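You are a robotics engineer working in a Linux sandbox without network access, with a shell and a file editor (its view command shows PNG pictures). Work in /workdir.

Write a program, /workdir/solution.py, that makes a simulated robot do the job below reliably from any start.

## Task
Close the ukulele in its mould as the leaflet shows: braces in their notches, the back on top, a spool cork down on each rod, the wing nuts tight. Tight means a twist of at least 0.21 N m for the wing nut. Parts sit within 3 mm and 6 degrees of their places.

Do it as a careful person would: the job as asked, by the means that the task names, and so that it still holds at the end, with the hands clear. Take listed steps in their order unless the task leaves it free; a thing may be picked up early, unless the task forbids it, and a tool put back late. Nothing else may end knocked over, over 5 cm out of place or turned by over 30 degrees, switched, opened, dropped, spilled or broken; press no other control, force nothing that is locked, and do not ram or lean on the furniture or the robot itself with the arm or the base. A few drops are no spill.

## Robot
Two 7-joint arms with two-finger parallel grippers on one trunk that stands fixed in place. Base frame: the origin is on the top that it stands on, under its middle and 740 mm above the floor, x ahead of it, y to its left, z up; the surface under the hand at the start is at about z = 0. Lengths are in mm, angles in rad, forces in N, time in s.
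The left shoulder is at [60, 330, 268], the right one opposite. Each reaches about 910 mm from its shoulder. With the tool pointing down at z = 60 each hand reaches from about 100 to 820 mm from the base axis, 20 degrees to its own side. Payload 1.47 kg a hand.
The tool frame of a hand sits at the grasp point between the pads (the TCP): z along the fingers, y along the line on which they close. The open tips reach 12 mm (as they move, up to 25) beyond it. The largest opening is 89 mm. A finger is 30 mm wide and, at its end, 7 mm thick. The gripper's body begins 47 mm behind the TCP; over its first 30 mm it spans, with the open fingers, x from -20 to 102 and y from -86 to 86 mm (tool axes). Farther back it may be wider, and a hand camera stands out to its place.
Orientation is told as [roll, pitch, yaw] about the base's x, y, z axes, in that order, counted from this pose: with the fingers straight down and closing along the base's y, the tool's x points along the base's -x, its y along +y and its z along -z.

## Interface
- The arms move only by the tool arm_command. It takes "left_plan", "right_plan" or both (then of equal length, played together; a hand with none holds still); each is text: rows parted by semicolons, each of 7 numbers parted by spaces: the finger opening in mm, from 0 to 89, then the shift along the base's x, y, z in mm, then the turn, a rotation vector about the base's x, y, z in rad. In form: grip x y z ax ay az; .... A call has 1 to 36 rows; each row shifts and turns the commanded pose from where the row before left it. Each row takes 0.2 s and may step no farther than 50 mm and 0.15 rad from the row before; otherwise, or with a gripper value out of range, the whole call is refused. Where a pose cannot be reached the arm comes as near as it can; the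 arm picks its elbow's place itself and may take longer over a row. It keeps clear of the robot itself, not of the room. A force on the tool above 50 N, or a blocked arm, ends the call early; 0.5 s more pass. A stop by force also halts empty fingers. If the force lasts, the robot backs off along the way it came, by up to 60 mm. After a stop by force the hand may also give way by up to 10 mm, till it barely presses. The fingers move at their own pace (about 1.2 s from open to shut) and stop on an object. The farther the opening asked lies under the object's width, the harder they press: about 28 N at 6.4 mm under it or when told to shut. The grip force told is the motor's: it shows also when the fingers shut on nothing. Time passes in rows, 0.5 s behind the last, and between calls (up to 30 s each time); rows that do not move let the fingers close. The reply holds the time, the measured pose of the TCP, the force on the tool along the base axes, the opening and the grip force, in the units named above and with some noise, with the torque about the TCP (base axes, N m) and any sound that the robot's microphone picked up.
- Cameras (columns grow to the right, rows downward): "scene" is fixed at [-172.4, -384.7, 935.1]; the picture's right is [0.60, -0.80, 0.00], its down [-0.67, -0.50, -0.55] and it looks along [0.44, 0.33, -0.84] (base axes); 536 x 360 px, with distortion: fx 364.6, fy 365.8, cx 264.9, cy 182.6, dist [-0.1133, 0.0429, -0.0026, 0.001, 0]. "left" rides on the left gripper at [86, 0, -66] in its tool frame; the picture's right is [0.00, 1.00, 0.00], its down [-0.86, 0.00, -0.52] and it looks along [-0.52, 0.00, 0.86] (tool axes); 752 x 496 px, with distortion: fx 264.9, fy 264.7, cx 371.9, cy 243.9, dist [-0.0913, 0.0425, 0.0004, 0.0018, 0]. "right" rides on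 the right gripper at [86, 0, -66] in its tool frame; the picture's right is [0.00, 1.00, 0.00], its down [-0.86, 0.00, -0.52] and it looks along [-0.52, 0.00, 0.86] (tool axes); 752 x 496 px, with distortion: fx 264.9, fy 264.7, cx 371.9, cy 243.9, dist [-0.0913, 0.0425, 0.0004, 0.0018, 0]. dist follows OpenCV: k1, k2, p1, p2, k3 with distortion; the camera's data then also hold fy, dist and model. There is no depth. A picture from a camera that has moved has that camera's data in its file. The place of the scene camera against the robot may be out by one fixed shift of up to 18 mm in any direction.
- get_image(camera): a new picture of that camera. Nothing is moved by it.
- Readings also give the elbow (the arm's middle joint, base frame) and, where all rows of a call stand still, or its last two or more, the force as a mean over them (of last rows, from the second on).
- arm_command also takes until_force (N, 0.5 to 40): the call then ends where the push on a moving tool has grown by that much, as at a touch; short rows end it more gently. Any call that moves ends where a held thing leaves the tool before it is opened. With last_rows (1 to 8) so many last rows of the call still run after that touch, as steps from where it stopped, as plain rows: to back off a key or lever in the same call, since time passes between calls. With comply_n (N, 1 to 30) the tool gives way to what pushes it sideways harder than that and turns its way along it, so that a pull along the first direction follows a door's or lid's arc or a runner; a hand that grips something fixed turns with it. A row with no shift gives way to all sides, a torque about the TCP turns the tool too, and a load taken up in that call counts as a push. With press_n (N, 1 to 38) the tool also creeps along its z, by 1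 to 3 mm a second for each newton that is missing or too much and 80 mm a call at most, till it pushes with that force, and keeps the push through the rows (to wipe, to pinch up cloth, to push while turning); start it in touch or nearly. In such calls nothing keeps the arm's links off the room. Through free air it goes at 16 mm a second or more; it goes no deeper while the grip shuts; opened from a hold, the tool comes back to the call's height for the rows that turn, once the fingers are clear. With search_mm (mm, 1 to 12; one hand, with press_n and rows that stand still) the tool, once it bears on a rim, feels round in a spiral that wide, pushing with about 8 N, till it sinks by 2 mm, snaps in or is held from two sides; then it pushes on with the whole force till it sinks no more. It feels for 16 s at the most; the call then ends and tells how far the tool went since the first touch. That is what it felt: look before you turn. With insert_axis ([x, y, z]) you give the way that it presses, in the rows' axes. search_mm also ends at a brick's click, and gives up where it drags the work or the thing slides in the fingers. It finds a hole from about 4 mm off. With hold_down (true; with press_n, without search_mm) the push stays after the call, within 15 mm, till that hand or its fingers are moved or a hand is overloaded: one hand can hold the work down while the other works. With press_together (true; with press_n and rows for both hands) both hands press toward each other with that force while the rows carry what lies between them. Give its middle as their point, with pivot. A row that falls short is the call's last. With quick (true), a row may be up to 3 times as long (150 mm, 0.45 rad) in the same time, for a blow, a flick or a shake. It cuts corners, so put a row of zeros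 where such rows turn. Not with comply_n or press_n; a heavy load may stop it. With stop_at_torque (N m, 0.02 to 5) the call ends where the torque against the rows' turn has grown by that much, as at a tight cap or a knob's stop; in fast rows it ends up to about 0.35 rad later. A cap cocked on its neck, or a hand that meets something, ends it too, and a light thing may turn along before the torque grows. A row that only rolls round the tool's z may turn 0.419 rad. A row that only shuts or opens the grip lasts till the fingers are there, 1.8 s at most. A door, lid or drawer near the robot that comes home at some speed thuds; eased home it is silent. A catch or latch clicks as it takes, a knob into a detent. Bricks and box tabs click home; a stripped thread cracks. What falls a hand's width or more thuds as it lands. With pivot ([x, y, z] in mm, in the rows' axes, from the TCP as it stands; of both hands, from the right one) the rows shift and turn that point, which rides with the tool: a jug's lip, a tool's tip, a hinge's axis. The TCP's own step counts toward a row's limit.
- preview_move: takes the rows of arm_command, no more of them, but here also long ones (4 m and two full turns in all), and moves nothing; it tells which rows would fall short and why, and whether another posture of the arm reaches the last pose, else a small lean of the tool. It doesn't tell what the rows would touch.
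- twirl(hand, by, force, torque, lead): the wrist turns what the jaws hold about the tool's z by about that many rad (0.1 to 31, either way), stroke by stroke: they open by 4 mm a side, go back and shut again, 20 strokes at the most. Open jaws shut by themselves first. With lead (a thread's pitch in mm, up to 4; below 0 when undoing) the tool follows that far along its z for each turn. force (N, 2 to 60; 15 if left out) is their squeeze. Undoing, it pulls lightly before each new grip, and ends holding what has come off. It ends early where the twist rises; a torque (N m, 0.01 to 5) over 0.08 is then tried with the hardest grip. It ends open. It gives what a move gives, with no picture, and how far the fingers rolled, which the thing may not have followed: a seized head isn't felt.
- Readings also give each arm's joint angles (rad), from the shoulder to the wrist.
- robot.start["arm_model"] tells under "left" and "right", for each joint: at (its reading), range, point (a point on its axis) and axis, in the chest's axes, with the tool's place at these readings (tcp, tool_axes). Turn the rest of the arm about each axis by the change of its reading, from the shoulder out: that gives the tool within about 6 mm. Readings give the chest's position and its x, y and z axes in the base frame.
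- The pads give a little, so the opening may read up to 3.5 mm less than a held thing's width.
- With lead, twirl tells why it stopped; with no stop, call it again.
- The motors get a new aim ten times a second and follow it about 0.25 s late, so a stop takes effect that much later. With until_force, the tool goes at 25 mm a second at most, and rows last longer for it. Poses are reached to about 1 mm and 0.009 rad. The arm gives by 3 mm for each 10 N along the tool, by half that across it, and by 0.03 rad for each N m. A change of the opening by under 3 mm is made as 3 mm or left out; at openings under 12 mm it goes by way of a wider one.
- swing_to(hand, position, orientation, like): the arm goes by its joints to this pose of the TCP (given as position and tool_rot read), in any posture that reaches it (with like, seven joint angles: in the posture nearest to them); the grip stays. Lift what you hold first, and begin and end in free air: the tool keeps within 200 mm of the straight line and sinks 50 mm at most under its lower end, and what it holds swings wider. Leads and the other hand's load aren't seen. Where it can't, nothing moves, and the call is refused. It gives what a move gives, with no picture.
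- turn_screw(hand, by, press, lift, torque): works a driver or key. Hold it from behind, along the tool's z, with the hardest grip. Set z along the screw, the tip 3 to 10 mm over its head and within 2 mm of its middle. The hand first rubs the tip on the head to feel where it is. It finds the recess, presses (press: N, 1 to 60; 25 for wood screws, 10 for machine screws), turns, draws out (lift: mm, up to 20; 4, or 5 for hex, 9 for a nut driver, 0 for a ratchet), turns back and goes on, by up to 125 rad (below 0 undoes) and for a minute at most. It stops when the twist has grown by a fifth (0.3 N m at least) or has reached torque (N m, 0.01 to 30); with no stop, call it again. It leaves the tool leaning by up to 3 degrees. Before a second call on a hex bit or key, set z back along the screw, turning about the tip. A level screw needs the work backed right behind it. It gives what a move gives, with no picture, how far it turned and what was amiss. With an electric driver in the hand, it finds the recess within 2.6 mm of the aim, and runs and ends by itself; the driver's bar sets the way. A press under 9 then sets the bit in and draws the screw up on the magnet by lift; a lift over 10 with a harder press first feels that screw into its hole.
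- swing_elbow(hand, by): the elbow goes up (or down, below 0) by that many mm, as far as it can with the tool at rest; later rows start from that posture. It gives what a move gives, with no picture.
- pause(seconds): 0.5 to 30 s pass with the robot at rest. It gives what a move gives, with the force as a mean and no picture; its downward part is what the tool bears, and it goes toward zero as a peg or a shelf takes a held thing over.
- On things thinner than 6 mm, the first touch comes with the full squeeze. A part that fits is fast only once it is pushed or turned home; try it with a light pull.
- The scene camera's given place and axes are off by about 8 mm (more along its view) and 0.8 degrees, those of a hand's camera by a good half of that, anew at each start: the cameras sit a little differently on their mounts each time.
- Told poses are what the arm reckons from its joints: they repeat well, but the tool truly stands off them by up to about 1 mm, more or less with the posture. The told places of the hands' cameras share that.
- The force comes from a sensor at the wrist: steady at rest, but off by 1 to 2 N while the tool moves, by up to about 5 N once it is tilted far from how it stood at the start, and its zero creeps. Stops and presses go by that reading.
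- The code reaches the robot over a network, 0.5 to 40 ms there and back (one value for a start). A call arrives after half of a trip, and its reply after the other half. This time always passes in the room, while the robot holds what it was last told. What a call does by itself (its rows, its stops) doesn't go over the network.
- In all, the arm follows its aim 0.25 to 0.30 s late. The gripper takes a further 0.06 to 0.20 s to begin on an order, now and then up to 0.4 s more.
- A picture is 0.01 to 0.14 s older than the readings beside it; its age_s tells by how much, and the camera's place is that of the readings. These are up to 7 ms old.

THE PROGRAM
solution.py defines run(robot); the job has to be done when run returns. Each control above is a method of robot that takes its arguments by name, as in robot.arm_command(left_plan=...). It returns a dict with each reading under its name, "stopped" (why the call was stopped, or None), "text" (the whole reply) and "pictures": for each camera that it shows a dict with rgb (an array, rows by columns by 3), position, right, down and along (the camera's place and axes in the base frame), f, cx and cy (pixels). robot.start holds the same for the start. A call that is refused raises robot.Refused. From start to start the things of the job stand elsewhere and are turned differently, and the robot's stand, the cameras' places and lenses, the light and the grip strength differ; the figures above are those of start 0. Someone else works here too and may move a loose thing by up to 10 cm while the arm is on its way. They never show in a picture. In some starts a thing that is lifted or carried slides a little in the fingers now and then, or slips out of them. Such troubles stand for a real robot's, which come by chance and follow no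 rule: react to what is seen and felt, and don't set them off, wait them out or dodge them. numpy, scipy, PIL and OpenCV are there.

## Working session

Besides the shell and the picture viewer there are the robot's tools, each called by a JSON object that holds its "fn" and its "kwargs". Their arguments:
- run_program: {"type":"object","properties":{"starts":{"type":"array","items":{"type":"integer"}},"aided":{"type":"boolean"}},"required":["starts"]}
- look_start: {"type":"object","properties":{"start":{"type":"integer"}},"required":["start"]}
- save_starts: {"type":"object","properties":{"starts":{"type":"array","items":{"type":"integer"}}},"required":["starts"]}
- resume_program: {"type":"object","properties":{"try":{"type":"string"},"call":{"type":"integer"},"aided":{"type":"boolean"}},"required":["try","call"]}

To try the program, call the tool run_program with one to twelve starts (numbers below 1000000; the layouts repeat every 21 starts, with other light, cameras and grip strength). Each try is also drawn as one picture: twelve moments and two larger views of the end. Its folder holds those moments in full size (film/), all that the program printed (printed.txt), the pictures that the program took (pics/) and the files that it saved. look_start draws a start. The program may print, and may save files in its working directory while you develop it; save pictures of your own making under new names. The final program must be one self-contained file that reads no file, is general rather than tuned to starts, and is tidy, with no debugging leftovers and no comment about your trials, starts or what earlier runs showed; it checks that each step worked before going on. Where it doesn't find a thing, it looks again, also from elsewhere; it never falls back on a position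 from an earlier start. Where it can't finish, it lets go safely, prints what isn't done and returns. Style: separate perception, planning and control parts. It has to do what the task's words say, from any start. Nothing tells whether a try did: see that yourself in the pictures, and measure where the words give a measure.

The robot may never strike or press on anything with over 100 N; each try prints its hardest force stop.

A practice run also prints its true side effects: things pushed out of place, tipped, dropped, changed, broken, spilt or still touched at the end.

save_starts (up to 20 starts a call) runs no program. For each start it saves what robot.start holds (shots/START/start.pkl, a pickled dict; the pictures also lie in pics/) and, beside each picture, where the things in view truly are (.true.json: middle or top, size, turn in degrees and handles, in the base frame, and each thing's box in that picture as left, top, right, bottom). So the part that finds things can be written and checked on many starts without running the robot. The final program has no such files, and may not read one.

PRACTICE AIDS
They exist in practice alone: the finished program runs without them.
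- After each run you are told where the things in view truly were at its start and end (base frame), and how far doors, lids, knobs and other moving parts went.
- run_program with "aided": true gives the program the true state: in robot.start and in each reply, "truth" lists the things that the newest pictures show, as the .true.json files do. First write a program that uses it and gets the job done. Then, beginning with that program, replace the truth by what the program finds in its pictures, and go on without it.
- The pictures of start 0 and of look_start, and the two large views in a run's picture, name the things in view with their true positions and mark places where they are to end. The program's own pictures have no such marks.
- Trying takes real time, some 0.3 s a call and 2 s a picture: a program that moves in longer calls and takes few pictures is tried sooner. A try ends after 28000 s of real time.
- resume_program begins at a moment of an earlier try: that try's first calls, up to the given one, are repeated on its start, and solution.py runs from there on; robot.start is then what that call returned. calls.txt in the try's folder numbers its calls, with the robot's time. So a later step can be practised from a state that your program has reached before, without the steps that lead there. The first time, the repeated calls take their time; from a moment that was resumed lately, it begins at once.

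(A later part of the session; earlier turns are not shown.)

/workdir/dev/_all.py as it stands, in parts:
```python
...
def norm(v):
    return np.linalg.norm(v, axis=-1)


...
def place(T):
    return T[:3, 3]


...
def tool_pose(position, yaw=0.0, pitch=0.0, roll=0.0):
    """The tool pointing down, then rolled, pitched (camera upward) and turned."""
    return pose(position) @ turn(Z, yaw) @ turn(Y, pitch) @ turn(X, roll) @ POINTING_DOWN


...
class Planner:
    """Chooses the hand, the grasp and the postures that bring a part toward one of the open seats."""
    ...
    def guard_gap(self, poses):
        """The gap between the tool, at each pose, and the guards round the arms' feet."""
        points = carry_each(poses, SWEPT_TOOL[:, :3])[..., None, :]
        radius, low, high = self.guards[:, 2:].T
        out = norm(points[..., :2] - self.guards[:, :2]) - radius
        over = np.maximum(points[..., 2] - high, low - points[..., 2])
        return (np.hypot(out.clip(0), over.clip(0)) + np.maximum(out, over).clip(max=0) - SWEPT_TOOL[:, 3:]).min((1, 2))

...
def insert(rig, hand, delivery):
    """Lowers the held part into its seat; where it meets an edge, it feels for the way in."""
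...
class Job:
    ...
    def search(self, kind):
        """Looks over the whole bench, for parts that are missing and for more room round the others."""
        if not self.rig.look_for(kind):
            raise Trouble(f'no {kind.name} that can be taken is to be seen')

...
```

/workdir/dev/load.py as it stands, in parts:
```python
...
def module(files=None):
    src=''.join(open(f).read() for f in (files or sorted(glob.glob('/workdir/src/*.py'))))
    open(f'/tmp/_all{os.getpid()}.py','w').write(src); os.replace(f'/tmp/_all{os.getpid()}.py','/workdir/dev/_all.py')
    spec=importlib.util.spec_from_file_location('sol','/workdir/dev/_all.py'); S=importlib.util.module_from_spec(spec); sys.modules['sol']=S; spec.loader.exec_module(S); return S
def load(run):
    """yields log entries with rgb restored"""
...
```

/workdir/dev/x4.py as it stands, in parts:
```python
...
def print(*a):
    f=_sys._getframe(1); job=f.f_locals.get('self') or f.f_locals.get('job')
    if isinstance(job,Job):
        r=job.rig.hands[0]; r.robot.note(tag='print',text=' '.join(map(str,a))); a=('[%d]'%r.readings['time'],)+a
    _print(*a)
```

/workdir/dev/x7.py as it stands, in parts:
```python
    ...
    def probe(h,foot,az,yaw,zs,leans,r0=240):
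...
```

```bash
cd /workdir && cat src/77_handling.py src/80_job.py
```

```text
# ======================================================================================
# Control: taking parts and putting them down
# ======================================================================================

def close_on(hand, part, grasp):
    """Shuts the fingers on a part; they centre it and square it to the pads."""
    planned = inverse(grasp.tool)
    x, _, z = place(inverse(hand.pose) @ part.pose) - place(planned)
    hand.set_grip(0)
    least, most = max(grasp.width - 2.5, 1.5), grasp.width + 2
    if part.kind is NUT and part.rest != UPRIGHT:  # it may turn as the fingers shut
        least, most = 10 if grasp.use == 'stand' else 1.5, 36
    if not least < hand.opening < most:
        hand.set_grip(max(grasp.opening, round(hand.opening + 6)))
        raise Trouble(f'the fingers missed the {part.kind.name}')
    hand.held, hand.grasp = Part(part.kind, shift(x, 0, z) @ planned, part.rest), grasp


def let_go(hand):
    hand.held = None
    hand.set_grip(max(hand.grasp.opening, round(hand.opening + 9)))


def look_at_held(rig, hand):
    """Learns from a picture how the part sits in the fingers, which hide a nut; gives how sure that is."""
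    if hand.held.kind is NUT:
        return 0.0
    seen = in_fingers(hand.held, rig.look(hand))
    if seen.belief > 0.55:
        hand.held = seen
    return seen.belief


def come_down(rig, hand, move):
    """Lowers the tool to a part, after a look from above and one from close by; tells whether it got there.

    It stays up if the part has gone, or if that lies so differently that the move is better planned anew."""
    part, grasp, reach = move.part, move.grasp, move.reach
    on_spot, rest = inverse(part.spot) @ reach.pose, part.rest
    hand.set_grip(grasp.opening)
    rig.go(hand, reach.joints, reach.approach)
    pictures = [rig.look(hand)]
    hand.move_to(hand.over(reach.pose, 42))
    if not rig.sight(part, pictures + [rig.look(hand)]):
        return False
    target = part.spot @ on_spot
    leeway = (12, 0.35) if part.examined else (1, 0.03) if grasp.use == 'slide' else (4, 0.15)
    suits = is_like(target, reach.pose, *leeway) and (part.examined or part.rest == rest)
    part.examined = not suits
    if suits and hand.feel_down(target, 24, grasp.sink, step=2.5 if grasp.sink else 5, force=3 if grasp.sink else 4) > 4:
        raise Trouble(f'something is in the way at the {part.kind.name}')
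    return suits


def pick(rig, hand, move):
    """Takes a part and lifts it; tells whether it lay as planned."""
    part, grasp = move.part, move.grasp
    if not come_down(rig, hand, move):
        return False
    if hand.touched:
        hand.withdraw((0.3 + (finger_reach(grasp.opening) - finger_reach(grasp.width)) * hand.pose[2, 2]) * Z)
    close_on(hand, part, grasp)
    rig.remove(part)
    hand.withdraw(move.reach.approach)
    if look_at_held(rig, hand) < 0.4 and part.kind in BRACES and move.delivery.seat:
        raise Trouble(f'the {part.kind.name} does not sit in the fingers as planned')
    return True


def slide(rig, hand, move):
    """Pushes a part by its end, or presses lightly on it and draws it along; the next look shows how far it came."""
    part, dragging = move.part, move.grasp.sink > 0
    if not come_down(rig, hand, move):
        return
    if dragging != hand.touched:
        raise Trouble(f'the fingers are not at the {part.kind.name} as planned')
    way = place(move.delivery.reach.pose) - place(move.reach.pose)
    before, start = hand.pose, shift(z=-1.2 * dragging) @ hand.aim
    stopped = hand.glide(start, shift(*way) @ start, step=8, until_force=8)
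    part.pose, part.examined = shift(*(place(hand.pose) - place(before))[:2]) @ part.pose, False
    rig.update_space()
    hand.withdraw(-2 * unit(way))
    hand.withdraw(move.delivery.reach.approach)
    if stopped:
        raise Trouble(f'the {part.kind.name} does not slide on')


def tool_for(hand, goal, height):
    """The tool's pose that has the held part so far above its goal."""
    return shift(z=height) @ goal @ inverse(hand.held.pose)


def lay(rig, hand, delivery):
    """Puts the held part down on the bench."""
    reach = delivery.reach
    rig.go(hand, reach.joints, reach.approach)
    hand.move_to(shift(z=30) @ reach.pose)
    hand.feel_down(reach.pose, 12, 6, step=2.5, force=2.5)
    let_go(hand)
    rig.add(replace(delivery.laid))
    hand.withdraw(reach.approach)


def pass_on(rig, hand, delivery):
    """Holds a part out to the other hand, which takes it."""
    move, other = delivery.passed, rig.other(hand)
    other.set_grip(move.grasp.opening)
    rig.go(hand, delivery.reach.joints)
    look_at_held(rig, hand)
    hand.move_to(tool_for(hand, move.part.pose, 0))
    if not rig.swing(other, move.reach.joints):
        raise Trouble(f'no way for the {other.name} arm')
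    hand.check_hold()
    offered = replace(hand.held, pose=hand.pose @ hand.held.pose, rest=move.part.rest)
    target = offered.pose @ move.grasp.tool
    try:
        if other.glide(target @ shift(z=-30), target, step=5, until_force=5):
            raise Trouble('the hands are in the way of each other')
        close_on(other, offered, move.grasp)
    except Trouble:
        other.glide(target @ shift(z=-80))
        raise
    let_go(hand)
    hand.withdraw(-80 * hand.aim[:3, 2])


def come_over_seat(rig, hand, delivery):
    """Brings the held part over its seat; gives the pose that it is to have there."""
    reach, seat = delivery.reach, delivery.seat
    goal = reach.pose @ inverse(hand.grasp.tool)
    rig.go(hand, reach.joints, reach.approach)
    hand.move_to(tool_for(hand, goal, seat.entry + 25))
    look_at_held(rig, hand)
    return goal


def lower_onto(hand, goal, entry, force):
    """Lowers the held part toward its goal until it touches; gives how far above the goal that is."""
    return hand.feel_down(tool_for(hand, goal, 0), entry + 3, 5, step=2.5, force=force)


def asides_for(kind):
    """The small shifts to try in turn when a part meets an edge. The pads leave a brace unsure along its length."""
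    if kind in BRACES:
        return np.array([(0, 0, 0), (0.9, 0, 0), (-0.9, 0, 0), (1.8, 0, 0), (-1.8, 0, 0), (0, 0.8, 0), (0, -0.8, 0),
                         (2.7, 0, 0), (-2.7, 0, 0)])
    return np.vstack([np.zeros(3), circle(1.2, count=3 if kind is SPOOL else 6)])


def insert(rig, hand, delivery):
    """Lowers the held part into its seat; where it meets an edge, it feels for the way in."""
    seat, goal = delivery.seat, come_over_seat(rig, hand, delivery)
    for aside in asides_for(seat.kind):
        aim = goal @ shift(*aside)
        high = lower_onto(hand, aim, seat.entry, 3.5)
        if not hand.touched:
            raise Trouble(f'the {seat.kind.name} meets nothing at its place')
        if seat.kind is SPOOL and abs(high - seat.entry) < 6:
            hand.play(np.zeros((3, 6)), press_n=9, search_mm=5, insert_axis=[0, 0, -1])
            high = place(hand.pose @ hand.held.pose)[2] - place(goal)[2]
        elif 1.5 < high < seat.entry - 6:
            high = hand.feel_down(tool_for(hand, aim, 0), high, 5, step=1.5, force=7)
            if not hand.touched:
                raise Trouble(f'the {seat.kind.name} gives way in the fingers')
        if abs(high) < 2.5:
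            break
        hand.move_to(tool_for(hand, aim, max(seat.entry, high) + 4))
    else:
        raise Trouble(f'the {seat.kind.name} does not go into its place')
    let_go(hand)
    part = Part(seat.kind, goal)
    rig.add(part)
    hand.withdraw(delivery.reach.approach)
    if seat.kind is not SPOOL and not shows_in_seat(rig, hand, part):
        rig.lose(part)
        raise Trouble(f'the {seat.kind.name} has not stayed in its place')
    seat.part, seat.done = part, True


def shows_in_seat(rig, hand, part):
    """Checks a part that was felt to go home, from where the hand is and if need be from other sides."""
    if in_seat(part, rig.look(hand)):
        return True
    views = (rig.view([hand], place(part.pose), place(part.pose) + (0, aside, 190), aside / 30) for aside in (-45, 45))
    return any(view is not None and in_seat(part, view) for view in views)


# ======================================================================================
# Control: the wing nuts
# ======================================================================================

THREAD_PITCH = 1.0
NUT_TRAVEL = 6.0  # from the rod's tip down to the spool
TIGHT = 0.44  # N m, well over the least twist that counts
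NUT_STIFFNESS = 0.9  # N m for each rad that a nut turns after it has met its spool


def screw_rows(angle):
    """Rows that turn the tool clockwise, as seen from above, and follow the thread."""
    count = 1 + int(abs(angle) / 0.4)
    return np.tile((0, 0, -THREAD_PITCH * angle / (2 * math.pi), 0, 0, -angle), (count, 1)) / count


def thread_holds(hand):
    """Pulls lightly at a nut: the hand does not rise if the thread has taken it."""
    start, height = hand.aim, place(hand.pose)[2]
    hand.glide(shift(z=height + 3 - place(start)[2]) @ start)
    risen = place(hand.pose)[2] - height
    hand.glide(shift(z=height - place(start)[2]) @ start)
    return risen < 1.2


def start_nut(rig, hand, delivery):
    """Sets the held nut on its rod and gives it half a turn, till the thread holds it."""
    goal = come_over_seat(rig, hand, delivery)
    for aside in (0, 1.5, -1.5):
        aim = goal @ shift(aside)
        high = lower_onto(hand, aim, 0, 3)
        if not -3 < high < 6:
            break
        hand.play(np.vstack([(0, 0, -0.8, 0, 0, 0), screw_rows(math.pi)]))
        if thread_holds(hand):
            hand.held = None
            delivery.seat.part = Part(NUT, shift(z=-NUT_TRAVEL) @ goal)
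            rig.add(delivery.seat.part)
            return
        hand.withdraw(6 * Z)
        hand.play(screw_rows(-math.pi))
    raise Trouble('the wing nut does not take on its thread')


def tighten(hand, room, zero):
    """Turns a gripped nut on in small steps, by so many rad at most; tells whether it is tight."""
    while True:
        felt = hand.reading('ft_torque')[2] - zero
        if felt > TIGHT - 0.08:
            felt = hand.mean('ft_torque', 4)[2] - zero
        if felt > TIGHT or room < 0.03:
            return felt > TIGHT
        angle = min(room, np.clip((TIGHT + 0.02 - felt) / NUT_STIFFNESS, 0.04, 0.2))
        hand.play(screw_rows(angle))
        room -= angle


def run_down(hand, start):
    """Turns a started nut down by its hub, half a turn at a time from the tool's pose start on, till it is tight.

    Tells whether there is a nut on the rod."""
    def turned():
        return NUT_ROLL / 2 - wrap(heading(hand.aim) - heading(start) + NUT_ROLL / 2)

    for _ in range(18):
        hand.set_grip(BY_THE_HUB.opening)
        back = np.r_[place(start) - place(hand.aim), 0, 0, min(turned(), math.pi)]
        hand.play(np.tile(back / 9, (9, 1)))
        zero = hand.reading('ft_torque')[2]
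        hand.set_grip(0)
        if 4 < hand.opening < 8:
            return False
        if not 10 < hand.opening < 35:
            raise Trouble('the fingers missed the hub of the wing nut')
        before = hand.pose
        while turned() < math.pi - 0.02 and hand.play(screw_rows(math.pi - turned()), stop_at_torque=0.12):
            if tighten(hand, min(1.0, NUT_ROLL - turned()), zero):
                return True
        if hand.pose[:3, 0] @ before[:3, 0] < -0.98:  # the nut's axis lies midway between the ends of a half turn
            start = shift(*((place(before) + place(hand.pose)) / 2 - place(start))[:2] / 2) @ start
    raise Trouble('the wing nut does not get tight')


def screw_on(rig, hand, delivery):
    """Screws the held nut onto its rod, or goes on with one that is there."""
    seat, reach = delivery.seat, delivery.reach
    start = pose(place(rig.mould @ seat.pose @ shift(z=-NUT_TRAVEL) @ BY_THE_HUB.tool), reach.pose[:3, :3])
    if hand.held:
        start_nut(rig, hand, delivery)
    else:
        hand.set_grip(BY_THE_HUB.opening)
        rig.go(hand, reach.joints, reach.approach)
        hand.move_to(shift(z=35) @ start)
        if hand.feel_down(start, 20, 0, step=4, force=4) > 2:
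            raise Trouble('something is in the way at the rod')
    seat.done = run_down(hand, start)
    if seat.done:
        seat.part.pose = hand.pose @ inverse(BY_THE_HUB.tool)
        rig.update_space()
    else:
        rig.lose(seat.part)
        seat.part = None
    hand.set_grip(BY_THE_HUB.opening)
    hand.withdraw(reach.approach)


# ======================================================================================
# Control: the job
# ======================================================================================

class Job:
    """Fills the seats step by step. Each move is planned anew from what is known at that time."""

    PATIENCE = 30  # so many moves in a row that fill no seat end the job

    def __init__(self, robot):
        self.rig = Rig(robot)
        self.steps = seats_by_step()
        self.shunned = []

    def planner(self, seats):
        rig = self.rig
        return Planner([rig.lone_mover(hand) for hand in rig.hands], rig.mould, rig.floor, seats, rig.on_mat,
                       self.shunned)

    @property
    def open_seats(self):
        return [seat for step in self.steps for seat in step if not seat.done]

    def loose_parts(self, seats):
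        seated = [seat.part for step in self.steps for seat in step]
        return [part for part in self.rig.parts if part not in seated and any(seat.kind is part.kind for seat in seats)]

    def attempt(self, action, plan):
        """Carries out a move or a delivery; its pose is shunned from now on if that goes wrong."""
        try:
            return action(self.rig, self.rig.hand_of(plan.reach), plan)
        except Trouble:
            self.shunned.append(plan.reach)
            raise

    def deliver(self, delivery):
        if delivery.passed:
            self.attempt(pass_on, delivery)
            self.deliver(delivery.passed.delivery)
        else:
            self.attempt(lay if delivery.laid else screw_on if delivery.seat.kind is NUT else insert, delivery)

    def note_nuts_on_rods(self, seats):
        """A nut that slipped out may have come to stand on its rod."""
        for seat, part in itertools.product(seats, self.loose_parts(seats)):
            if seat.kind is NUT and part.rest == UPRIGHT and norm(place(part.pose) - place(self.rig.mould @ seat.pose)) < 8:
                seat.part = part

    def next_move(self, seats):
        """Nuts that lie close to the rods are put aside first, since the spools would hem them in."""
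        rods = np.array([place(self.rig.mould @ seat.pose) for seat in self.steps[-1]])
        close = [part for part in self.loose_parts(self.steps[-1]) if norm((rods - place(part.pose))[:, :2]).min() < 90]
        move = self.planner(self.open_seats).best_move(close, 1) if close and seats[0].kind is not NUT else None
        return move if move and move.reach.cost < 9 else self.planner(seats).best_move(self.loose_parts(seats))

    def advance(self, seats):
        """One move toward filling one of the seats."""
        self.note_nuts_on_rods(seats)
        started = [seat for seat in seats if seat.part]
        if started:
            planner = self.planner(started)
            deliveries = [planner.into_seat(mover, NUT, BY_THE_HUB) for mover in planner.movers]
            if not any(deliveries):
                raise Trouble('the wing nut is out of reach')
            self.deliver(min(filter(None, deliveries), key=lambda delivery: delivery.cost))
            return
        move = self.next_move(seats)
        if move is None:
            self.search(seats[0].kind)
        elif move.grasp.use == 'slide':
            self.attempt(slide, move)
        elif self.attempt(pick, move):
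            self.deliver(move.delivery)

    def search(self, kind):
        """Looks over the whole bench, for parts that are missing and for more room round the others."""
        if not self.rig.look_for(kind):
            raise Trouble(f'no {kind.name} that can be taken is to be seen')

    def put_away(self, hand):
        planner = self.planner(self.open_seats)
        mover = planner.movers[hand is self.rig.hands[1]]
        for relays in range(3):
            delivery = planner.onto_bench(mover, hand.held.kind, hand.held.rest, hand.grasp, relays, 0)
            if delivery:
                self.attempt(lay, delivery)
                return
        raise Trouble(f'there is no place to put the {hand.held.kind.name} down')

    def tidy_up(self):
        """Brings the hands into free air, and puts down what they still hold."""
        rig = self.rig
        for hand in rig.hands:
            if hand.held:
                hand.call('pause', seconds=1)
            if hand.held and hand.opening < 1.5:
                rig.lost.append((hand.held.kind, place(hand.pose) * (1, 1, 0)))
                hand.held = None
            if not hand.held and hand.grip == 0:
                hand.set_grip(BY_THE_HUB.opening)
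            rig.back_out(hand)
        for hand in rig.hands:
            if hand.held:
                self.put_away(hand)

    def work(self):
        moves = 0
        for step in self.steps:
            while seats := [seat for seat in step if not seat.done]:
                if moves > self.PATIENCE:
                    raise Trouble(f'no {seats[0].kind.name} gets into its place')
                try:
                    self.tidy_up()
                    self.rig.find_lost_parts()
                    self.advance(seats)
                except Trouble as trouble:
                    print(f'Trying again: {trouble}')
                moves = 0 if any(seat.done for seat in seats) else moves + 1

    def retire(self):
        self.tidy_up()
        over_mould = np.array([(*place(self.rig.mould)[:2], z, 160) for z in (100, 300)])
        for hand in self.rig.hands:
            self.rig.make_way(hand, over_mould, 30)


def run(robot):
    job = Job(robot)
    try:
        job.rig.explore()
        try:
            job.work()
        finally:
            job.retire()
    except Trouble as trouble:
        print(f'Giving up: {trouble}')
    left = [seat.kind.name for seat in job.open_seats]
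    print('Not in place: ' + ', '.join(left) if left else 'The ukulele is closed and clamped.')
```

```bash
cd /workdir && cat src/64_grasps.py && cat dev/pf4.py dev/x9.py dev/p8.py
```

```text
# ======================================================================================
# Planning: grasps
# ======================================================================================

FALLS_UPRIGHT, FALLS_TIPPED = 28, 108  # tilts at which a nut is let go; laid level, it would roll about
NUT_ROLL = 4.4  # how far the wrist has to be able to turn over a nut


@dataclass(eq=False)
class Grasp:
    """The tool's pose in a part's frame, the part's width there, and the opening to come with.

    Its use tells what it is good for besides carrying: to 'seat' the part, to 'stand' it up, or to 'pass' it
    to the other hand; one that is to 'slide' the part only touches it. The tool sinks so much farther, till it touches."""
    tool: np.ndarray
    width: float
    opening: float
    cost: float
    use: str = 'carry'
    sink: float = 0.0


def pinch(x, y, low, yaw, pitch, width):
    """The tool pose whose finger tips, shut on that width, meet over (x, y) and end at the height low."""
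    lean, toward_corner = tool_pose((0, 0, 0), yaw, pitch), np.clip(pitch * 30, -11, 11)
    tip = carry(lean, (-toward_corner, 0, finger_reach(width)))
    return shift(*((x, y, low + (15 - abs(toward_corner)) * abs(math.sin(pitch))) - tip)) @ lean


BY_THE_HUB = Grasp(pinch(0, 0, 2.5, 0, 0, 13), 13, 42, 0)  # opened so far, the fingers pass round a nut's wings


def standing_grasps(rest):
    """The ways to take a nut by its wing tips so that the tool can tip it upright.

    The tool leans toward the wings, whose edges then lie in the low corners of the pads; the camera may be
    on either side. At a rolled nut the tool rolls half as far. Fingers that have to get very low feel for the mat."""
    lying, quarter = NUT.rests[rest], math.pi / 2
    if rest > TIPPED:
        tool = shift(0, -12, 5.4) @ turn(Y, -math.asin(lying[2, 0]) / 2) @ pinch(0, 0, 0, quarter, 0, 32.6)
        return [Grasp(inverse(lying) @ tool, 32.6, 47, 0, 'stand', sink=3.5)]
    edges, found = carry(lying, 12.3 * Z)[1], []
    pitches = (0, -0.25, -0.5, 0.45, 0.7, 0.95) if rest == LYING else (1.08, 0.95, -0.66)
    for pitch, (rank, opening) in itertools.product(pitches, enumerate((47, 42))):
        y = edges + (3.6 * abs(pitch) if pitch else -8)
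        tool = pinch(0, y, 1.3 * (rest == LYING), -quarter if pitch > 0 else quarter, pitch, 32.6)
        found.append(Grasp(inverse(lying) @ tool, 32.6, opening, abs(pitch) + 0.3 * rank, 'stand', 3.5 * (rest == TIPPED)))
    return found


@functools.cache
def grasps_of(kind, rest):
    """The ways to take a part that lies in one of its rests."""
    found, quarter = [], math.pi / 2
    upright, leaning, steep = (0,), (0.15, 0.3, -0.15, -0.3), (0.55, -0.5, 0.8)
    any_pitch = upright + leaning + steep

    def add(use, x, y, low, yaws, pitches, width, rooms, cost=0.0):
        for yaw, pitch, (rank, room) in itertools.product(yaws, pitches, enumerate(rooms)):
            tool = inverse(kind.rests[rest]) @ pinch(x, y, low, yaw, pitch, width)
            found.append(Grasp(tool, width, round(width + room), cost + 2.5 * abs(pitch) + 0.3 * rank, use))

    if kind in BRACES:
        end = kind.length / 2
        for x, (low, cost) in itertools.product((0, 12, -12, end - 30, 30 - end, end - 12, 12 - end),
                                                ((1.5, 0), (4, 1)) if rest else ((3, 0), (6.5, 0.6))):
            if rest:
                add('pass' if abs(x) > 14 else 'carry', x, 0, low, (0, math.pi), any_pitch, 13, (17, 9), cost + 0.5)
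            else:
                add('seat' if abs(x) < 15 else 'carry', x, 0, low, (0, math.pi), upright + leaning, 7, (17, 9), cost + abs(x) / 30)
                add('carry', x, 0, low, (0, math.pi), steep, 7, (17, 9), cost + abs(x) / 30)
    elif kind is BACK:
        add('seat', 0, -8.5, 8, (quarter, -quarter), any_pitch, 22, (22,))
    elif kind is SPOOL:
        add('seat', 0, 0, 4, (0,), upright + leaning + steep[:2], 37, (18, 10))
        add('carry', 0, 0, 4, (0,), steep[2:], 37, (18, 10))
    elif rest == UPRIGHT:
        add('seat', 0, 0, 10.3, (0, math.pi), upright, 2.6, (19,))
        add('carry', 0, 0, 10, (0, math.pi), leaning + steep, 2.6, (19,))
        add('carry', 0, 0, 7, (quarter, -quarter), any_pitch, 32.6, (14,), 0.5)
    else:
        found += standing_grasps(rest)
        add('carry', 0, 0, 1.3, (0, math.pi), any_pitch, 16.8, (14, 9), 0.3)
        for yaw in np.radians(range(0, 360, 10)):
            points = carry(turn(Z, -yaw) @ kind.rests[rest], kind.points)
            a, b = points[points[:, 1].argmin()], points[points[:, 1].argmax()]
            width, skew = b[1] - a[1], abs(b[0] - a[0])
            for slack in (0, 1, -1) if skew < 0.65 * width else ():
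                x, y, _ = carry(turn(Z, yaw), (a + b) / 2 + slack * (12.5 - skew / 2) * X)
                add('carry', x, y, 1.3, (yaw,), upright + leaning if slack else any_pitch + (-0.7, 1.05), width, (14, 9),
                    0.2 + 2 * skew / width + 0.3 * abs(slack))
    return found


@functools.cache
def slides_of(kind, rest, ahead):
    """The ways in which the shut fingers can slide a brace: they push it ahead (1 or -1) by its end, or lie on it."""
    top, quarter, found = carry(kind.rests[rest], kind.points)[:, 2].max(), math.pi / 2, []

    def add(tool, cost, sink):
        found.append(Grasp(inverse(kind.rests[rest]) @ tool, 0, 0, cost, 'slide', sink))

    for y, low, yaw in itertools.product((0, 7, -7, 10, -10, 13, -13), (2, 5.5, 9.6), (quarter, -quarter)):
        if ahead and low < top - 3:
            add(pinch(-ahead * (kind.length / 2 + 12), y, low, yaw, 0, 0), 2 + abs(y) / 15 + low / 10, 0)
    for x, y, yaw, roll in itertools.product((0, 1, -1), {0, 5 * rest, -5 * rest}, (0, math.pi), np.arange(-3, 4) * 0.23):
        edge = shift(0, math.copysign(6.5, roll) if roll else 3.5) @ pinch(0, 0, 0, 0, 0, 0)
        add(shift(x * (kind.length / 2 - 20), y, top) @ turn(Z, yaw) @ turn(X, roll) @ edge, 8 + abs(roll) + abs(y) / 5, 4)
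    return found


@functools.cache
def receiving_grasps(kind, given):
    """The ways in which the other hand can take a brace by its sides, that is held by its edges."""
    given_x = place(given.tool)[0]
    x = given_x - math.copysign(46, given_x) if abs(given_x) < 46 else 0
    return [Grasp(turn(X, flip) @ shift(z=-6.5) @ pinch(x, 0, 3, yaw, 0, 7), 7, 30, 0)
            for flip in (0, math.pi) for yaw in (0, math.pi)]


def landing(kind, rest, grasp):
    """The pose over a spot in which a held part is let go, and the rest into which it falls from there."""
    if kind is not NUT or rest == UPRIGHT:
        return kind.rests[rest], rest
    if grasp.use == 'stand':
        return shift(0, -6.5) @ turn(X, math.radians(FALLS_UPRIGHT)) @ shift(0, 6.5), UPRIGHT
    return nut_on_its_side(FALLS_TIPPED), TIPPED


def part_balls(part):
    """Balls that cover a part."""
    points = part.kind.points
    if part.kind in BRACES:
        points = np.linspace(-X, X, 15) * part.kind.length / 2
    elif len(points) > 30:
        points = points[::len(points) // 24]
    return np.c_[carry(part.pose, points), np.full(len(points), BLADE if part.kind in BRACES else 2)]


def laden_balls(kind, grasp, opening):
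    return np.vstack([tool_balls(opening), part_balls(Part(kind, inverse(grasp.tool)))])


import sys,re; sys.path.insert(0,'dev')
from load import *
from scipy.optimize import least_squares
S=module(); D=[]
for run in ('022_start48','023_start48'):
  for h,az,yaw,grip,op,z,pitch,roll,t,*_ in pickle.load(open(f'/workdir/runs/{run}/probe.pkl','rb')):
    m=re.search(r'\(row (\d): (.*?); short by ([\d.]+) mm and ([\d.]+)',t)
    if run[:3]=='023' and grip==0: continue
    if m and m[1]=='2' and 'body' in m[2] and float(m[4])<0.01 and z<145:
        r=40+float(m[3]); T=S.tool_pose(r*np.array((np.cos(az),np.sin(az),0))+(0,0,z),az+yaw,pitch,roll)
        if h=='left' or r<150 and S.norm((S.place(T)-200*T[:3,2])[:2])>190: D.append((T,h[0],np.degrees(az),np.degrees(yaw),z,pitch,roll,r))
Ts=np.array([d[0] for d in D]); print(len(D))
def pts(tool): return tool[:,:3]@S.transposed(Ts[:,:3,:3])+Ts[:,None,:3,3]
def cyl(P,cx,r,lo,hi):
    d=S.norm(P[...,:2]-(cx,0))-r; u=np.maximum(P[...,2]-hi,lo-P[...,2])
    return np.hypot(np.maximum(d,0),np.maximum(u,0))+np.minimum(np.maximum(d,u),0)
def gaps(tool,v):
    P=pts(tool); return np.minimum(cyl(P,v[0],v[1],v[5],v[2]),cyl(P,v[3],v[4],v[2],260))-tool[:,3]
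np.set_printoptions(precision=1,suppress=True,linewidth=200)
for name,tool in (('open',S.OPEN_TOOL),('swept',S.SWEPT_TOOL)):
  for lo in (35,):
    f=least_squares(lambda v:gaps(tool,v).min(1),(19,63,85,19,50,lo),loss='soft_l1'); G=gaps(tool,f.x); g=G.min(1); print(name,f.x,np.percentile(g,[0,10,25,50,75,90,100]),round(f.cost))
import collections
B=collections.defaultdict(list)
for d,x,i in zip(D,g,G.argmin(1)): b=tool[i].copy(); b[1]=abs(b[1]); B[tuple(b.round())].append(x)
for k,v in B.items(): print(np.array(k),len(v),np.percentile(v,[0,50,100]))
for d,x in zip(D,g):
    if abs(x)>99: print(d[1],np.array(d[2:]),round(x,1),end=' | ')
# previews at the hover pose of the next move, then the move itself
def run(robot):
    job=_restore(robot,_pk.loads(_SNAP)); rig=job.rig; seats=job.open_seats
    part=min(job.loose_parts(seats),key=lambda p:min(norm(place(p.pose)[:2]-f) for f in ((60,330),(60,-330))))
    for k in range(4):
        try:
            job.tidy_up(); rig.find_lost_parts()
            if part not in rig.parts or min(norm(place(part.pose)[:2]-f) for f in ((60,330),(60,-330)))>150: break
            PL=job.planner(seats); m=PL.best_move([part]); h=rig.hand_of(m.reach)
            _print(h.name,place(m.reach.pose).round(),'yaw %.2f pitch %.2f'%(heading(m.reach.pose@POINTING_DOWN),np.arcsin(m.reach.pose[2,0])),m.reach.approach.round(),'c%.1f'%m.cost,rig.other(h).joints.round(2))
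            h.set_grip(m.grasp.opening); rig.go(h,m.reach.joints,m.reach.approach)
            for off in ((0,0,0),(8,0,0),(0,8,0),(0,-8,0)):
                plan='; '.join(' '.join('%.3f'%v for v in (h.grip,*r,0,0,0)) for r in (np.array(off)+(0,0,.1),-m.reach.approach))
                _print('  ',off,robot._r.preview_move(**{h.name+'_plan':plan})['text'][:150])
            if job.attempt(pick,m): _print('  held',h.opening); job.deliver(m.delivery)
        except Trouble as e: _print('!!',e)
    job.retire()
"""p8.py N x y: why grasps fail"""
import sys; sys.path.insert(0,'dev')
from p1 import *
rob,rig=state(int(sys.argv[1])); xy=np.array([float(v) for v in sys.argv[2:4]])
p=min(rig.parts,key=lambda p:S.norm(S.place(p.pose)[:2]-xy))
if p.kind is S.NUT: rig.parts=[q for q in rig.parts if q is p or q.kind is S.BRACE_REST]
rig.update_space(); PL=S.Planner([rig.lone_mover(h) for h in rig.hands],rig.mould,rig.floor,[],rig.on_mat,[]); O=[]
for g in S.grasps_of(p.kind,p.rest):
    T=p.pose@g.tool; O.append((g.cost+PL.tightness(T[None],g.opening)[0],g,T))
O.sort(key=lambda o:o[0]); seen=set()
for c,g,T in O:
    key=(round(S.heading(T@S.POINTING_DOWN)*2),round(np.arcsin(T[2,0]),1))
    if not np.isfinite(c) or key in seen or len(seen)>int(sys.argv[4]): continue
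    seen.add(key); d,way=PL.way_in(T,g.opening); s=''
    for m in PL.movers:
        Q=m.arm.postures(T); r=np.isfinite(d) and PL.reach(m,T,S.laden_balls(p.kind,g,g.opening),0,way=way)
        s+=' | n%d gap %s %s'%(len(Q),len(Q) and round(m.arm_gap(Q,S.tool_balls(g.opening)).max()),r and round(r.cost,1))
    print('%.1f %s yaw %.2f pitch %.2f guard %.0f detour %.1f slant %.1f'%(c,g.use,S.heading(T@S.POINTING_DOWN),np.arcsin(T[2,0]),PL.guard_gap(T[None])[0],d,np.arccos(way[2])),s)
```

```bash
cd /workdir && cat dev/x7.py; cat runs/025*/printed.txt | cut -c1-260 | head -40; cat dev/p1.py
```

```text
# experiment: keep-out round an arm's foot
def run(robot):
    rig=Rig(robot); out=[]; R,Lh=rig.hands
    for h in rig.hands: h.withdraw(80*Z); h.set_grip(47)
    def goto(h,T):
        q,c=rig.lone_mover(h).postures([T],tool_balls(47),margin=10)
        if not len(c): _print('no posture'); return False
        try: rig.go(h,q[0]); return True
        except Trouble as e: _print(e); return False
    def probe(h,foot,az,yaw,zs,leans,r0=240):
        u=carry(turn(Z,az),X)
        for z in zs:
            for pitch,roll in leans:
                T=tool_pose(foot+r0*u+z*Z,az+yaw,pitch,roll); a,b=difference(h.told_pose,T)
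                plan='; '.join(' '.join('%.4f'%v for v in (47,*r)) for r in (np.r_[a,b],np.r_[-(r0-40)*u,0,0,0]))
                try: t=robot._r.preview_move(**{h.name+'_plan':plan})['text']
                except robot.Refused as e: t='REF '+str(e)
                out.append((h.name,az,yaw,int(foot[1]),h.opening,z,pitch,roll,t,R.joints,Lh.joints))
    foot=np.array((60,-330,0.))
    goto(R,tool_pose(foot+(100,-330,420),math.pi/2))
    goto(Lh,tool_pose((300,-120,370),0.6))
    for az in np.radians((-20,0,20,45,70,90)): probe(Lh,foot,az,0,range(-110,60,15),[(0,0)],215)
    for az in np.radians((0,20,45)):
        probe(Lh,foot,az,0,(-10,10,30,50,70,90,110,140),[(0.9,0),(1.3,0)],200)
    for yaw in np.radians((45,90,135,160,180,200,225,270,315)):
        goto(Lh,tool_pose((300,-120,370),0.3+yaw))
        s=math.cos(yaw); r=-math.sin(yaw)
        probe(Lh,foot,0,yaw,(-20,0,26,48,70,110),[(0,0),(.3*s,0),(.6*s,0),(.4*s,.4*r),(.4*s,-.4*r)],200)
    goto(Lh,tool_pose((330,200,370),0.3))
    for az in np.radians((0,45,90)): probe(Lh,np.zeros(3),az,0,range(-80,200,40),[(0,0)],260)
    goto(Lh,tool_pose((160,660,420),-math.pi/2)); goto(R,tool_pose((300,120,370),-0.6)); foot=np.array((60,330,0.))
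    for az in np.radians((20,0,-45,-90)): probe(R,foot,az,0,range(-95,60,30),[(0,0)],215)
    _pk.dump(out,open('probe.pkl','wb')); _print(len(out))
left [ 169. -324.   29.] yaw -2.73 pitch -0.30 [ 0.  0. 90.] c23.0 [ 0.68 -0.39  0.18  2.78 -0.53  1.01  2.24]
   (0, 0, 0) left hand would fall short: row 2 (row 2: the arm would meet the robot's body; short by 80.0 mm and 0.0 rad; another posture of the arm reaches the la
   (8, 0, 0) every row is in reach
   (0, 8, 0) every row is in reach
   (0, -8, 0) left hand would fall short: row 2 (row 2: the arm would meet the robot's body; short by 82.0 mm and 0.0 rad; another posture of the arm reaches the la
!! the left hand fell short: None
left [ 169. -324.   29.] yaw -2.73 pitch -0.30 [ 0.  0. 90.] c25.7 [ 0.52 -0.3   0.    1.86  0.    1.58  0.  ]
   (0, 0, 0) left hand would fall short: row 2 (row 2: the arm would meet the robot's body; short by 80.0 mm and 0.0 rad; another posture of the arm reaches the la
   (8, 0, 0) every row is in reach
   (0, 8, 0) every row is in reach
   (0, -8, 0) left hand would fall short: row 2 (row 2: the arm would meet the robot's body; short by 82.0 mm and 0.0 rad; another posture of the arm reaches the la
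!! the left hand fell short: None
left [ 169. -324.   29.] yaw -2.73 pitch -0.30 [ 0.  0. 90.] c28.5 [ 0.52 -0.3   0.    1.86  0.    1.58  0.  ]
   (0, 0, 0) left hand would fall short: row 2 (row 2: the arm would meet the robot's body; short by 80.0 mm and 0.0 rad; another posture of the arm reaches the la
   (8, 0, 0) every row is in reach
   (0, 8, 0) every row is in reach
   (0, -8, 0) left hand would fall short: row 2 (row 2: the arm would meet the robot's body; short by 82.0 mm and 0.0 rad; another posture of the arm reaches the la
!! the left hand fell short: None
left [ 169. -324.   29.] yaw -2.73 pitch -0.30 [ 0.  0. 90.] c31.3 [ 0.52 -0.3   0.    1.86  0.    1.58  0.  ]
   (0, 0, 0) left hand would fall short: row 2 (row 2: the arm would meet the robot's body; short by 80.0 mm and 0.0 rad; another posture of the arm reaches the la
   (8, 0, 0) every row is in reach
   (0, 8, 0) every row is in reach
   (0, -8, 0) left hand would fall short: row 2 (row 2: the arm would meet the robot's body; short by 82.0 mm and 0.0 rad; another posture of the arm reaches the la
!! the left hand fell short: None
real s 87 cpu 11
"""offline planning on the survey maps"""
import sys; sys.path.insert(0,'dev')
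from sv import *
from fake2 import F
def state(n):
    st=pickle.load(open(f'runs/{runof(n)}/state.pkl','rb')); rob=F(n%21); rig=S.Rig(rob)
    rig.mould,rig.bench.carved,rig.bench.mat_views=st['mould'],st['carved'],st['mat_views']
    rig.parts=[S.Part(KINDS[k],T,r) for k,T,r,b in st['parts']]
    for p in rig.parts:
        if p.kind is S.BRACE_REST: p.pose=S.Floor().spot(p.kind,p.pose)
        if p.kind in S.BRACES: p.pose=p.pose@S.turn(S.X,-np.arcsin(p.spot[2,1]))
        rig.bench.take_out(p,[])
    rig.update_space(); return rob,rig
def hn(r): return 'LR'[int(r.arm.points[0,1]<0)]
def describe(m):
    g=m.grasp; T=m.reach.pose; pit=np.degrees(np.arcsin(T[2,0])); d=m.delivery
    return '%s %s r%d %s cost %.1f (%.1f,%.1f) pitch %.0f op %.0f hov %d/%d q5 %.1f/%.1f -> %s'%(m.part.kind.name,S.place(m.part.pose)[:2].round(),m.part.rest,hn(m.reach),m.cost,m.reach.cost,d.reach.cost,pit,g.opening,S.norm(m.reach.approach)+1000*round(np.degrees(np.arccos(S.unit(m.reach.approach)[2]))),d.reach.approach[2],m.reach.joints[4],d.reach.joints[4],'seat' if d.seat else 'PASS '+describe(d.passed) if d.passed else ('up ' if g.use=='stand' else 'SLIDE sink%d %s '%(g.sink,S.place(g.tool).round(1)) if g.use=='slide' else 'RELAY ')+str(S.place(d.laid.pose)[:2].round()))
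if __name__=='__main__':
  lim=float(sys.argv[1])
  for n in map(int,sys.argv[2:]):
    rob,rig=state(n); t=time.time(); fixed=[]; count=0; relays=0; job=S.Job.__new__(S.Job); job.rig=rig; job.steps=S.seats_by_step(); job.shunned=[]
    for seats in job.steps:
        while any(s.part is None for s in seats):
            op=[s for s in seats if s.part is None]; parts=[p for p in rig.parts if p not in fixed and any(s.kind is p.kind for s in op)]
            t1=time.time(); m=job.next_move(op); early=m and m.part not in parts; count+=1
            if m is None or count>40:
                print(n,'NO MOVE',[(p.kind.name,S.place(p.pose)[:2].round(),p.rest) for p in parts],round(time.time()-t1))
                for p in parts: rig.parts.remove(p)
                rig.update_space(); break
            d=m.delivery; relays+=bool(d.laid and m.grasp.use!='stand')
            if max(m.reach.cost,d.reach.cost)>lim or early or m.grasp.use=='slide' or time.time()-t1>12: print(n,'EARLY'*bool(early),describe(m),'t %.0f'%(time.time()-t1))
            h=[h for h in rig.hands if h.arm is m.reach.arm][0]; part=m.part
            try:
                h.readings[h.name+'_opening']=m.grasp.opening; rig.go(h,m.reach.joints,m.reach.approach); rig.parts.remove(m.part); rig.update_space()
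                if m.grasp.use=='slide': rig.add(d.laid); continue
                h.held=S.Part(m.part.kind,S.inverse(m.grasp.tool)); h.readings[h.name+'_opening']=m.grasp.width; rig.go(h,d.reach.joints,d.reach.approach)
                if d.passed:
                    m=d.passed; d=m.delivery; o=rig.other(h); o.readings[o.name+'_opening']=30
                    if not rig.swing(o,m.reach.joints): print('no way to take')
                    h.held=None; h=o; rig.go(h,d.reach.joints,d.reach.approach)
            except S.Trouble as e: print(n,'TROUBLE',e,'held' if h.held else 'empty',describe(m))
            h.held=None
            if part in rig.parts: rig.parts.remove(part)
            if d.seat: d.seat.part=S.Part(m.part.kind,rig.mould@d.seat.pose); fixed.append(d.seat.part); d.seat.done=True; rig.parts.append(d.seat.part)
            else: rig.parts.append(d.laid)
            rig.update_space()
    print(n,'moves',count,'relays',relays,'swings',rob.sw,'time',round(time.time()-t),flush=True)
```

```bash
cd /workdir && export OMP_NUM_THREADS=1 OPENBLAS_NUM_THREADS=1 && cat > dev/pf5.py <<'E'
import sys,re; sys.path.insert(0,'dev')
from load import *
S=module(); D=[]
for run in ('022_start48','023_start48'):
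  for h,az,yaw,grip,op,z,pitch,roll,t,*_ in pickle.load(open(f'/workdir/runs/{run}/probe.pkl','rb')):
    m=re.search(r'\(row (\d): (.*?); short by ([\d.]+) mm and ([\d.]+)',t)
    if run[:3]=='023' and grip==0: continue
    if m and m[1]=='2' and 'body' in m[2] and float(m[4])<0.01 and z<145:
        r=40+float(m[3]); T=S.tool_pose(r*np.array((np.cos(az),np.sin(az),0))+(0,0,z),az+yaw,pitch,roll)
        if h=='left' or r<150 and S.norm((S.place(T)-200*T[:3,2])[:2])>190: D.append((T,h[0],np.degrees(az),np.degrees(yaw),z,pitch,roll,r))
PL=S.Planner.__new__(S.Planner); PL.guards=np.array([(x,0,*s) for x,*s in S.FOOT_GUARD])
g=PL.guard_gap(np.array([d[0] for d in D]))
import collections
B=collections.defaultdict(list)
for d,x in zip(D,g):
    if 130<d[3]<230: B[round(d[3]),round(d[5],2),round(d[6],2)].append('z%d r%.0f g%.0f'%(d[4],d[7],x))
for k,v in B.items(): print(k,v)
E
python3 dev/pf5.py
```

```text
(135, 0, 0) ['z26 r125 g4', 'z-20 r130 g5', 'z110 r118 g-1']
(135, -0.3, 0) ['z26 r112 g-4', 'z70 r116 g-5']
(135, -0.55, 0) ['z26 r110 g-4', 'z70 r118 g-4', 'z120 r106 g-4', 'z26 r114 g-2', 'z70 r124 g-0', 'z26 r106 g-5', 'z70 r114 g-6']
(135, 0.8, 0) ['z26 r167 g6']
(135, 0, 0.3) ['z26 r117 g0']
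(135, 0, 0.6) ['z26 r113 g-5', 'z26 r117 g-2', 'z70 r120 g1', 'z26 r109 g-6', 'z70 r114 g-1']
(180, 0, 0) ['z26 r123 g2', 'z70 r124 g6', 'z-20 r140 g6', 'z0 r140 g6', 'z26 r129 g3', 'z48 r129 g8', 'z70 r129 g8']
(180, -0.3, 0) ['z26 r96 g4', 'z70 r99 g3']
(180, -0.55, 0) ['z26 r92 g2', 'z70 r103 g3', 'z120 r91 g2', 'z26 r94 g0', 'z70 r106 g2', 'z26 r88 g1', 'z70 r101 g4']
(180, 0, 0.3) ['z26 r120 g2']
(180, 0, -0.3) ['z26 r123 g-1']
(180, 0, 0.6) ['z26 r117 g4']
(180, 0, -0.6) ['z26 r121 g-2']
(225, 0, 0) ['z26 r118 g2', 'z-20 r130 g5', 'z110 r116 g-2']
(225, -0.3, 0) ['z26 r105 g-3', 'z70 r113 g-1']
(225, -0.55, 0) ['z26 r105 g-2', 'z70 r116 g-0', 'z120 r105 g0', 'z26 r114 g-2', 'z70 r124 g-0', 'z26 r102 g-1', 'z70 r113 g1']
(225, 0, -0.3) ['z26 r109 g-1']
(225, 0, -0.6) ['z26 r107 g-3', 'z26 r117 g-2', 'z70 r121 g2', 'z26 r105 g-1', 'z70 r106 g0']
(160, 0, 0) ['z-20 r143 g8', 'z0 r143 g8', 'z26 r131 g3', 'z48 r131 g9', 'z70 r131 g9']
(200, 0, 0) ['z-20 r143 g8', 'z0 r143 g8', 'z26 r131 g3', 'z48 r131 g9', 'z70 r131 g9']
(200, -0.28, 0) ['z-20 r119 g7', 'z0 r110 g-2', 'z26 r108 g9']
(200, -0.56, 0) ['z-20 r93 g7', 'z0 r84 g-2', 'z26 r104 g6']
(200, -0.38, 0.14) ['z-20 r114 g7', 'z0 r106 g-0', 'z26 r103 g5', 'z48 r113 g7', 'z70 r115 g8']
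(225, -0.21, 0) ['z-20 r121 g6', 'z0 r119 g4', 'z26 r116 g-2', 'z48 r119 g-2', 'z70 r120 g-1', 'z110 r119 g1']
(225, -0.42, 0) ['z-20 r109 g7', 'z0 r106 g2', 'z26 r115 g-1', 'z48 r123 g-0', 'z70 r123 g-0', 'z110 r114 g2']
(225, -0.28, 0.28) ['z-20 r135 g8', 'z0 r135 g8', 'z26 r124 g3', 'z48 r124 g3', 'z70 r124 g2']
```

```bash
cd /workdir && cp -r src bak/src_ctx14a && cat dev/rec.py | head -60 && cat dev/x4.py && cat dev/mk.sh dev/ed.py dev/dry.py
```

```text
# ---- development recorder (not part of the final program) ----
import pickle as _pk, time as _tm, traceback as _tb
class _Rec:
    def __init__(s, robot):
        s._r = robot; s.Refused = robot.Refused; s.start = dict(robot.start); s.log = []
        if 'arm_model' not in s.start: s.start.update(_pk.loads(_AM))
        s.log.append(('start', {}, s._slim(s.start), _tm.time()))
    def _slim(s, r):
        r = dict(r)
        if r.get('pictures'): r['pictures'] = {k: {**{a: b for a, b in v.items() if a != 'rgb'}, 'sum': int(v['rgb'].sum())} for k, v in r['pictures'].items()}
        return r
    def __getattr__(s, name):
        def call(**kw):
            try: r = getattr(s._r, name)(**kw)
            except s.Refused as e:
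                s.log.append((name, kw, {'refused': str(e)}, _tm.time())); raise
            s.log.append((name, kw, s._slim(r), _tm.time())); return r
        return call
    def note(s, **kw): s.log.append(('note', kw, {}, _tm.time()))
_run = run
def run(robot):
    rec = _Rec(robot)
    try: _run(rec)
    except Exception: print(_tb.format_exc())
    finally: _pk.dump(rec.log, open('log.pkl', 'wb')); print('real s', round(_tm.time() - rec.log[0][3]), 'cpu', round(_tm.process_time()))
# ---- development hooks ----
import sys as _sys, zlib as _zl
_KINDS={k.name:k for k in BRACES+[BACK,SPOOL,NUT,BRACE_REST]}
def _pt(p): return p and (p.kind.name,p.pose.copy(),p.rest,float(p.belief))
def _snap(job):
    rig=job.rig; r=rig.hands[0].robot
    return dict(call=sum(l[0] not in('note','start') for l in r.log)+r.__dict__.get('base',0),mould=rig.mould,maps=_zl.compress(_pk.dumps((rig.bench.carved,rig.bench.mat_views>0))),parts=[_pt(p) for p in rig.parts],
      seats=[[(s.part and rig.parts.index(s.part),s.done) for s in step] for step in job.steps],start=r.__dict__.get('first',r.log[0][2]),surveys=rig.surveys,
      hands={h.name:(h.camera.mount,h.camera.mat_colour,h.camera.frame,h.grip,h.told_aim,0) for h in rig.hands},readings={k:v for k,v in rig.hands[0].readings.items() if k not in('pictures','truth')})
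def _restore(robot,s):
    robot.start=dict(s['start']); robot.first=s['start']; robot.base=s['call']; job=Job(robot); rig=job.rig
    rig.hands[0].readings.update(s['readings']); rig.mould=s['mould']; rig.surveys=s['surveys']
    c,m=_pk.loads(_zl.decompress(s['maps'])); rig.bench.carved,rig.bench.mat_views=c,m.astype(np.uint8)
    rig.parts=[Part(_KINDS[k],T,r,b) for k,T,r,b in s['parts']]
    for step,ii in zip(job.steps,s['seats']):
        for seat,(i,seat.done) in zip(step,ii): seat.part=None if i is None else rig.parts[i]
    for h in rig.hands: c=h.camera; c.mount,c.mat_colour,c.frame,h.grip,h.told_aim,_=s['hands'][h.name]
    rig.update_space(); return job
_look=Rig.look
def _look2(self,hand):
    f=_sys._getframe(1); f=f.f_back if f.f_code.co_name=='look_at_held' else f; L=f.f_locals
    hand.robot.note(tag=f.f_code.co_name,held=_pt(hand.held),part=_pt(L.get('part')) if isinstance(L.get('part'),Part) else None,goal=L.get('goal'),pose=hand.pose)
    return _look(self,hand)
Rig.look=_look2
_adv=Job.advance
def _adv2(self,seats):
    self.rig.hands[0].robot.note(tag='snap',snap=_snap(self)); return _adv(self,seats)
Job.advance=_adv2
_come_down=come_down
def come_down(rig,hand,move):
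    d=move.delivery; what='%s%d %s %s c%.1f %s'%(move.part.kind.name,move.part.rest,place(move.part.pose)[:2].round().astype(int),hand.name[0],move.cost,'seat' if d.seat else 'pass' if d.passed else move.grasp.use)
    hand.robot.note(tag='move',what=what,grasp=move.grasp.tool,reach=move.reach.pose,to=d.reach.pose); return _come_down(rig,hand,move)
_print=print
def print(*a):
    f=_sys._getframe(1); job=f.f_locals.get('self') or f.f_locals.get('job')
    if isinstance(job,Job):
        r=job.rig.hands[0]; r.robot.note(tag='print',text=' '.join(map(str,a))); a=('[%d]'%r.readings['time'],)+a
    _print(*a)
#!/bin/sh
# usage: mk.sh [extra.py]
cat src/*.py $1 dev/am2.py dev/rec.py > solution.py; python3 -m py_compile solution.py
def sub(p,a,b):
    p='/workdir/'+p; s=open(p).read(); assert s.count(a)==1,(p,s.count(a),a); open(p,'w').write(s.replace(a,b))
def between(p,a,b,new):
    p='/workdir/'+p; s=open(p).read(); i=s.index(a); j=s.index(b,i+1) if b else len(s); open(p,'w').write(s[:i]+new+s[j:])
"""dry.py N: runs the dev solution's job on a kinematic fake (no contact, stale pictures) to catch slips of the pen"""
import sys,pickle,importlib.util,numpy as np,glob,os,time
from scipy.spatial.transform import Rotation as Rot
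spec=importlib.util.spec_from_file_location('sol','/workdir/solution.py'); S=importlib.util.module_from_spec(spec); sys.modules['sol']=S; spec.loader.exec_module(S)
n=int(sys.argv[1])
class F:
    class Refused(Exception): pass
    def __init__(s):
        s.start=pickle.load(open(f'/workdir/shots/{n%21}/start.pkl','rb')); s.st={k:v for k,v in s.start.items() if k!='pictures'}; s.tw=0; s.calls=0
    def H(s,h): return [x for x in job.rig.hands if x.name==h][0]
    def put(s,h,T):
        s.st[h+'_position']=S.place(T); s.st[h+'_tool_rot']=Rot.from_matrix((T@S.POINTING_DOWN)[:3,:3]).as_euler('xyz')
    def swing_to(s,hand,position,orientation,like):
        s.st.update({hand+'_joint angles':like,hand+'_position':position,hand+'_tool_rot':orientation,'stopped':None}); return dict(s.st)
    def pause(s,seconds): return dict(s.st)
    def get_image(s,camera):
        H=s.H(camera); C=H.told_pose@H.camera.mount; return dict(pictures={camera:dict(s.start['pictures'][camera],position=C[:3,3],right=C[:3,0],down=C[:3,1],along=C[:3,2])})
    def arm_command(s,left_plan=None,right_plan=None,until_force=None,stop_at_torque=None,**kw):
        h='left' if left_plan else 'right'; H=s.H(h); rows=np.array([r.split() for r in (left_plan or right_plan).split(';')],float); T=H.told_aim; q=H.joints; s.st['stopped']=None
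        assert len(rows)<=36 and (S.norm(rows[:,1:4])<=50).all() and all(S.norm(r[4:])<=(.419 if abs(S.unit(r[4:])@T[:3,2])>.99 else .15) for r in rows),rows
        for r in rows:
            T=S.pose(S.place(T)+r[1:4],Rot.from_rotvec(r[4:]).as_matrix()@T[:3,:3]); Q=H.arm.postures(T,margin=0.02)
            if len(Q): q=Q[S.norm(Q-q).argmin()]
        f=sys._getframe(1); names={}
        while f: names[f.f_code.co_name]=f.f_locals; f=f.f_back
        if until_force and ('insert' in names or 'start_nut' in names or 'lay' in names or 'slide' in names and names['slide'].get('dragging',names['slide']['move'].grasp.sink>0) and 'come_down' in names): T=S.shift(z=4.5)@T; s.st['stopped']='force'
        if 'thread_holds' in names: T=H.told_pose
        if stop_at_torque and names.get('run_down',{}).get('_',9)>2: s.st['stopped']='torque'; T=T@S.turn(S.Z,-1); Q=H.arm.postures(T,margin=0.02); q=Q[S.norm(Q-q).argmin()]
        s.tw=s.tw-.9*rows[:,6].sum() if 'tighten' in names else 0
        s.st[h+'_ft_torque']=[0,0,s.tw]; s.st[h+'_mean force']=[0,0,-6 if rows[0,3]==2.5 else 0]
        g=rows[-1,0]
        if g>0: s.st[h+'_opening']=g
        elif 'close_on' in names: s.st[h+'_opening']=names['close_on']['grasp'].width
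        elif not H.held: s.st[h+'_opening']=13.7
        s.put(h,T); s.st[h+'_joint angles']=q; return dict(s.st)
rob=S._Rec(F()); job=S.Job(rob); rig=job.rig
st=pickle.load(open(sorted(glob.glob(f'/workdir/runs/*_start{n}/state.pkl'))[-1],'rb'))
rig.mould,rig.bench.carved,rig.bench.mat_views=st['mould'],st['carved'],st['mat_views']
rig.parts=[S.Part(S._KINDS[k],T,r) for k,T,r,b in st['parts']]
for p in rig.parts: rig.bench.take_out(p,[])
rig.update_space()
_fit=S.fit; S.fit=lambda *a,**k:_fit(*a,**k)*0; _ag=S.agreement; S.agreement=lambda *a,**k:_ag(*a,**k)*0+.9; _is=S.in_seat; S.in_seat=lambda *a:_is(*a) or True; _sa=S.seen_again; S.seen_again=lambda p,*a:(_sa(p,*a),p)[1]
t=time.time(); job.work(); job.retire(); print('calls',len([l for l in rob.log if l[0]!='note']),'pics',sum(l[0]=='get_image' for l in rob.log),round(time.time()-t),'s')
s=[l[1]['snap'] for l in rob.log if l[1].get('tag')=='snap'][3]; S._restore(S._Rec(F()),s); print(len(pickle.dumps(s)))
```

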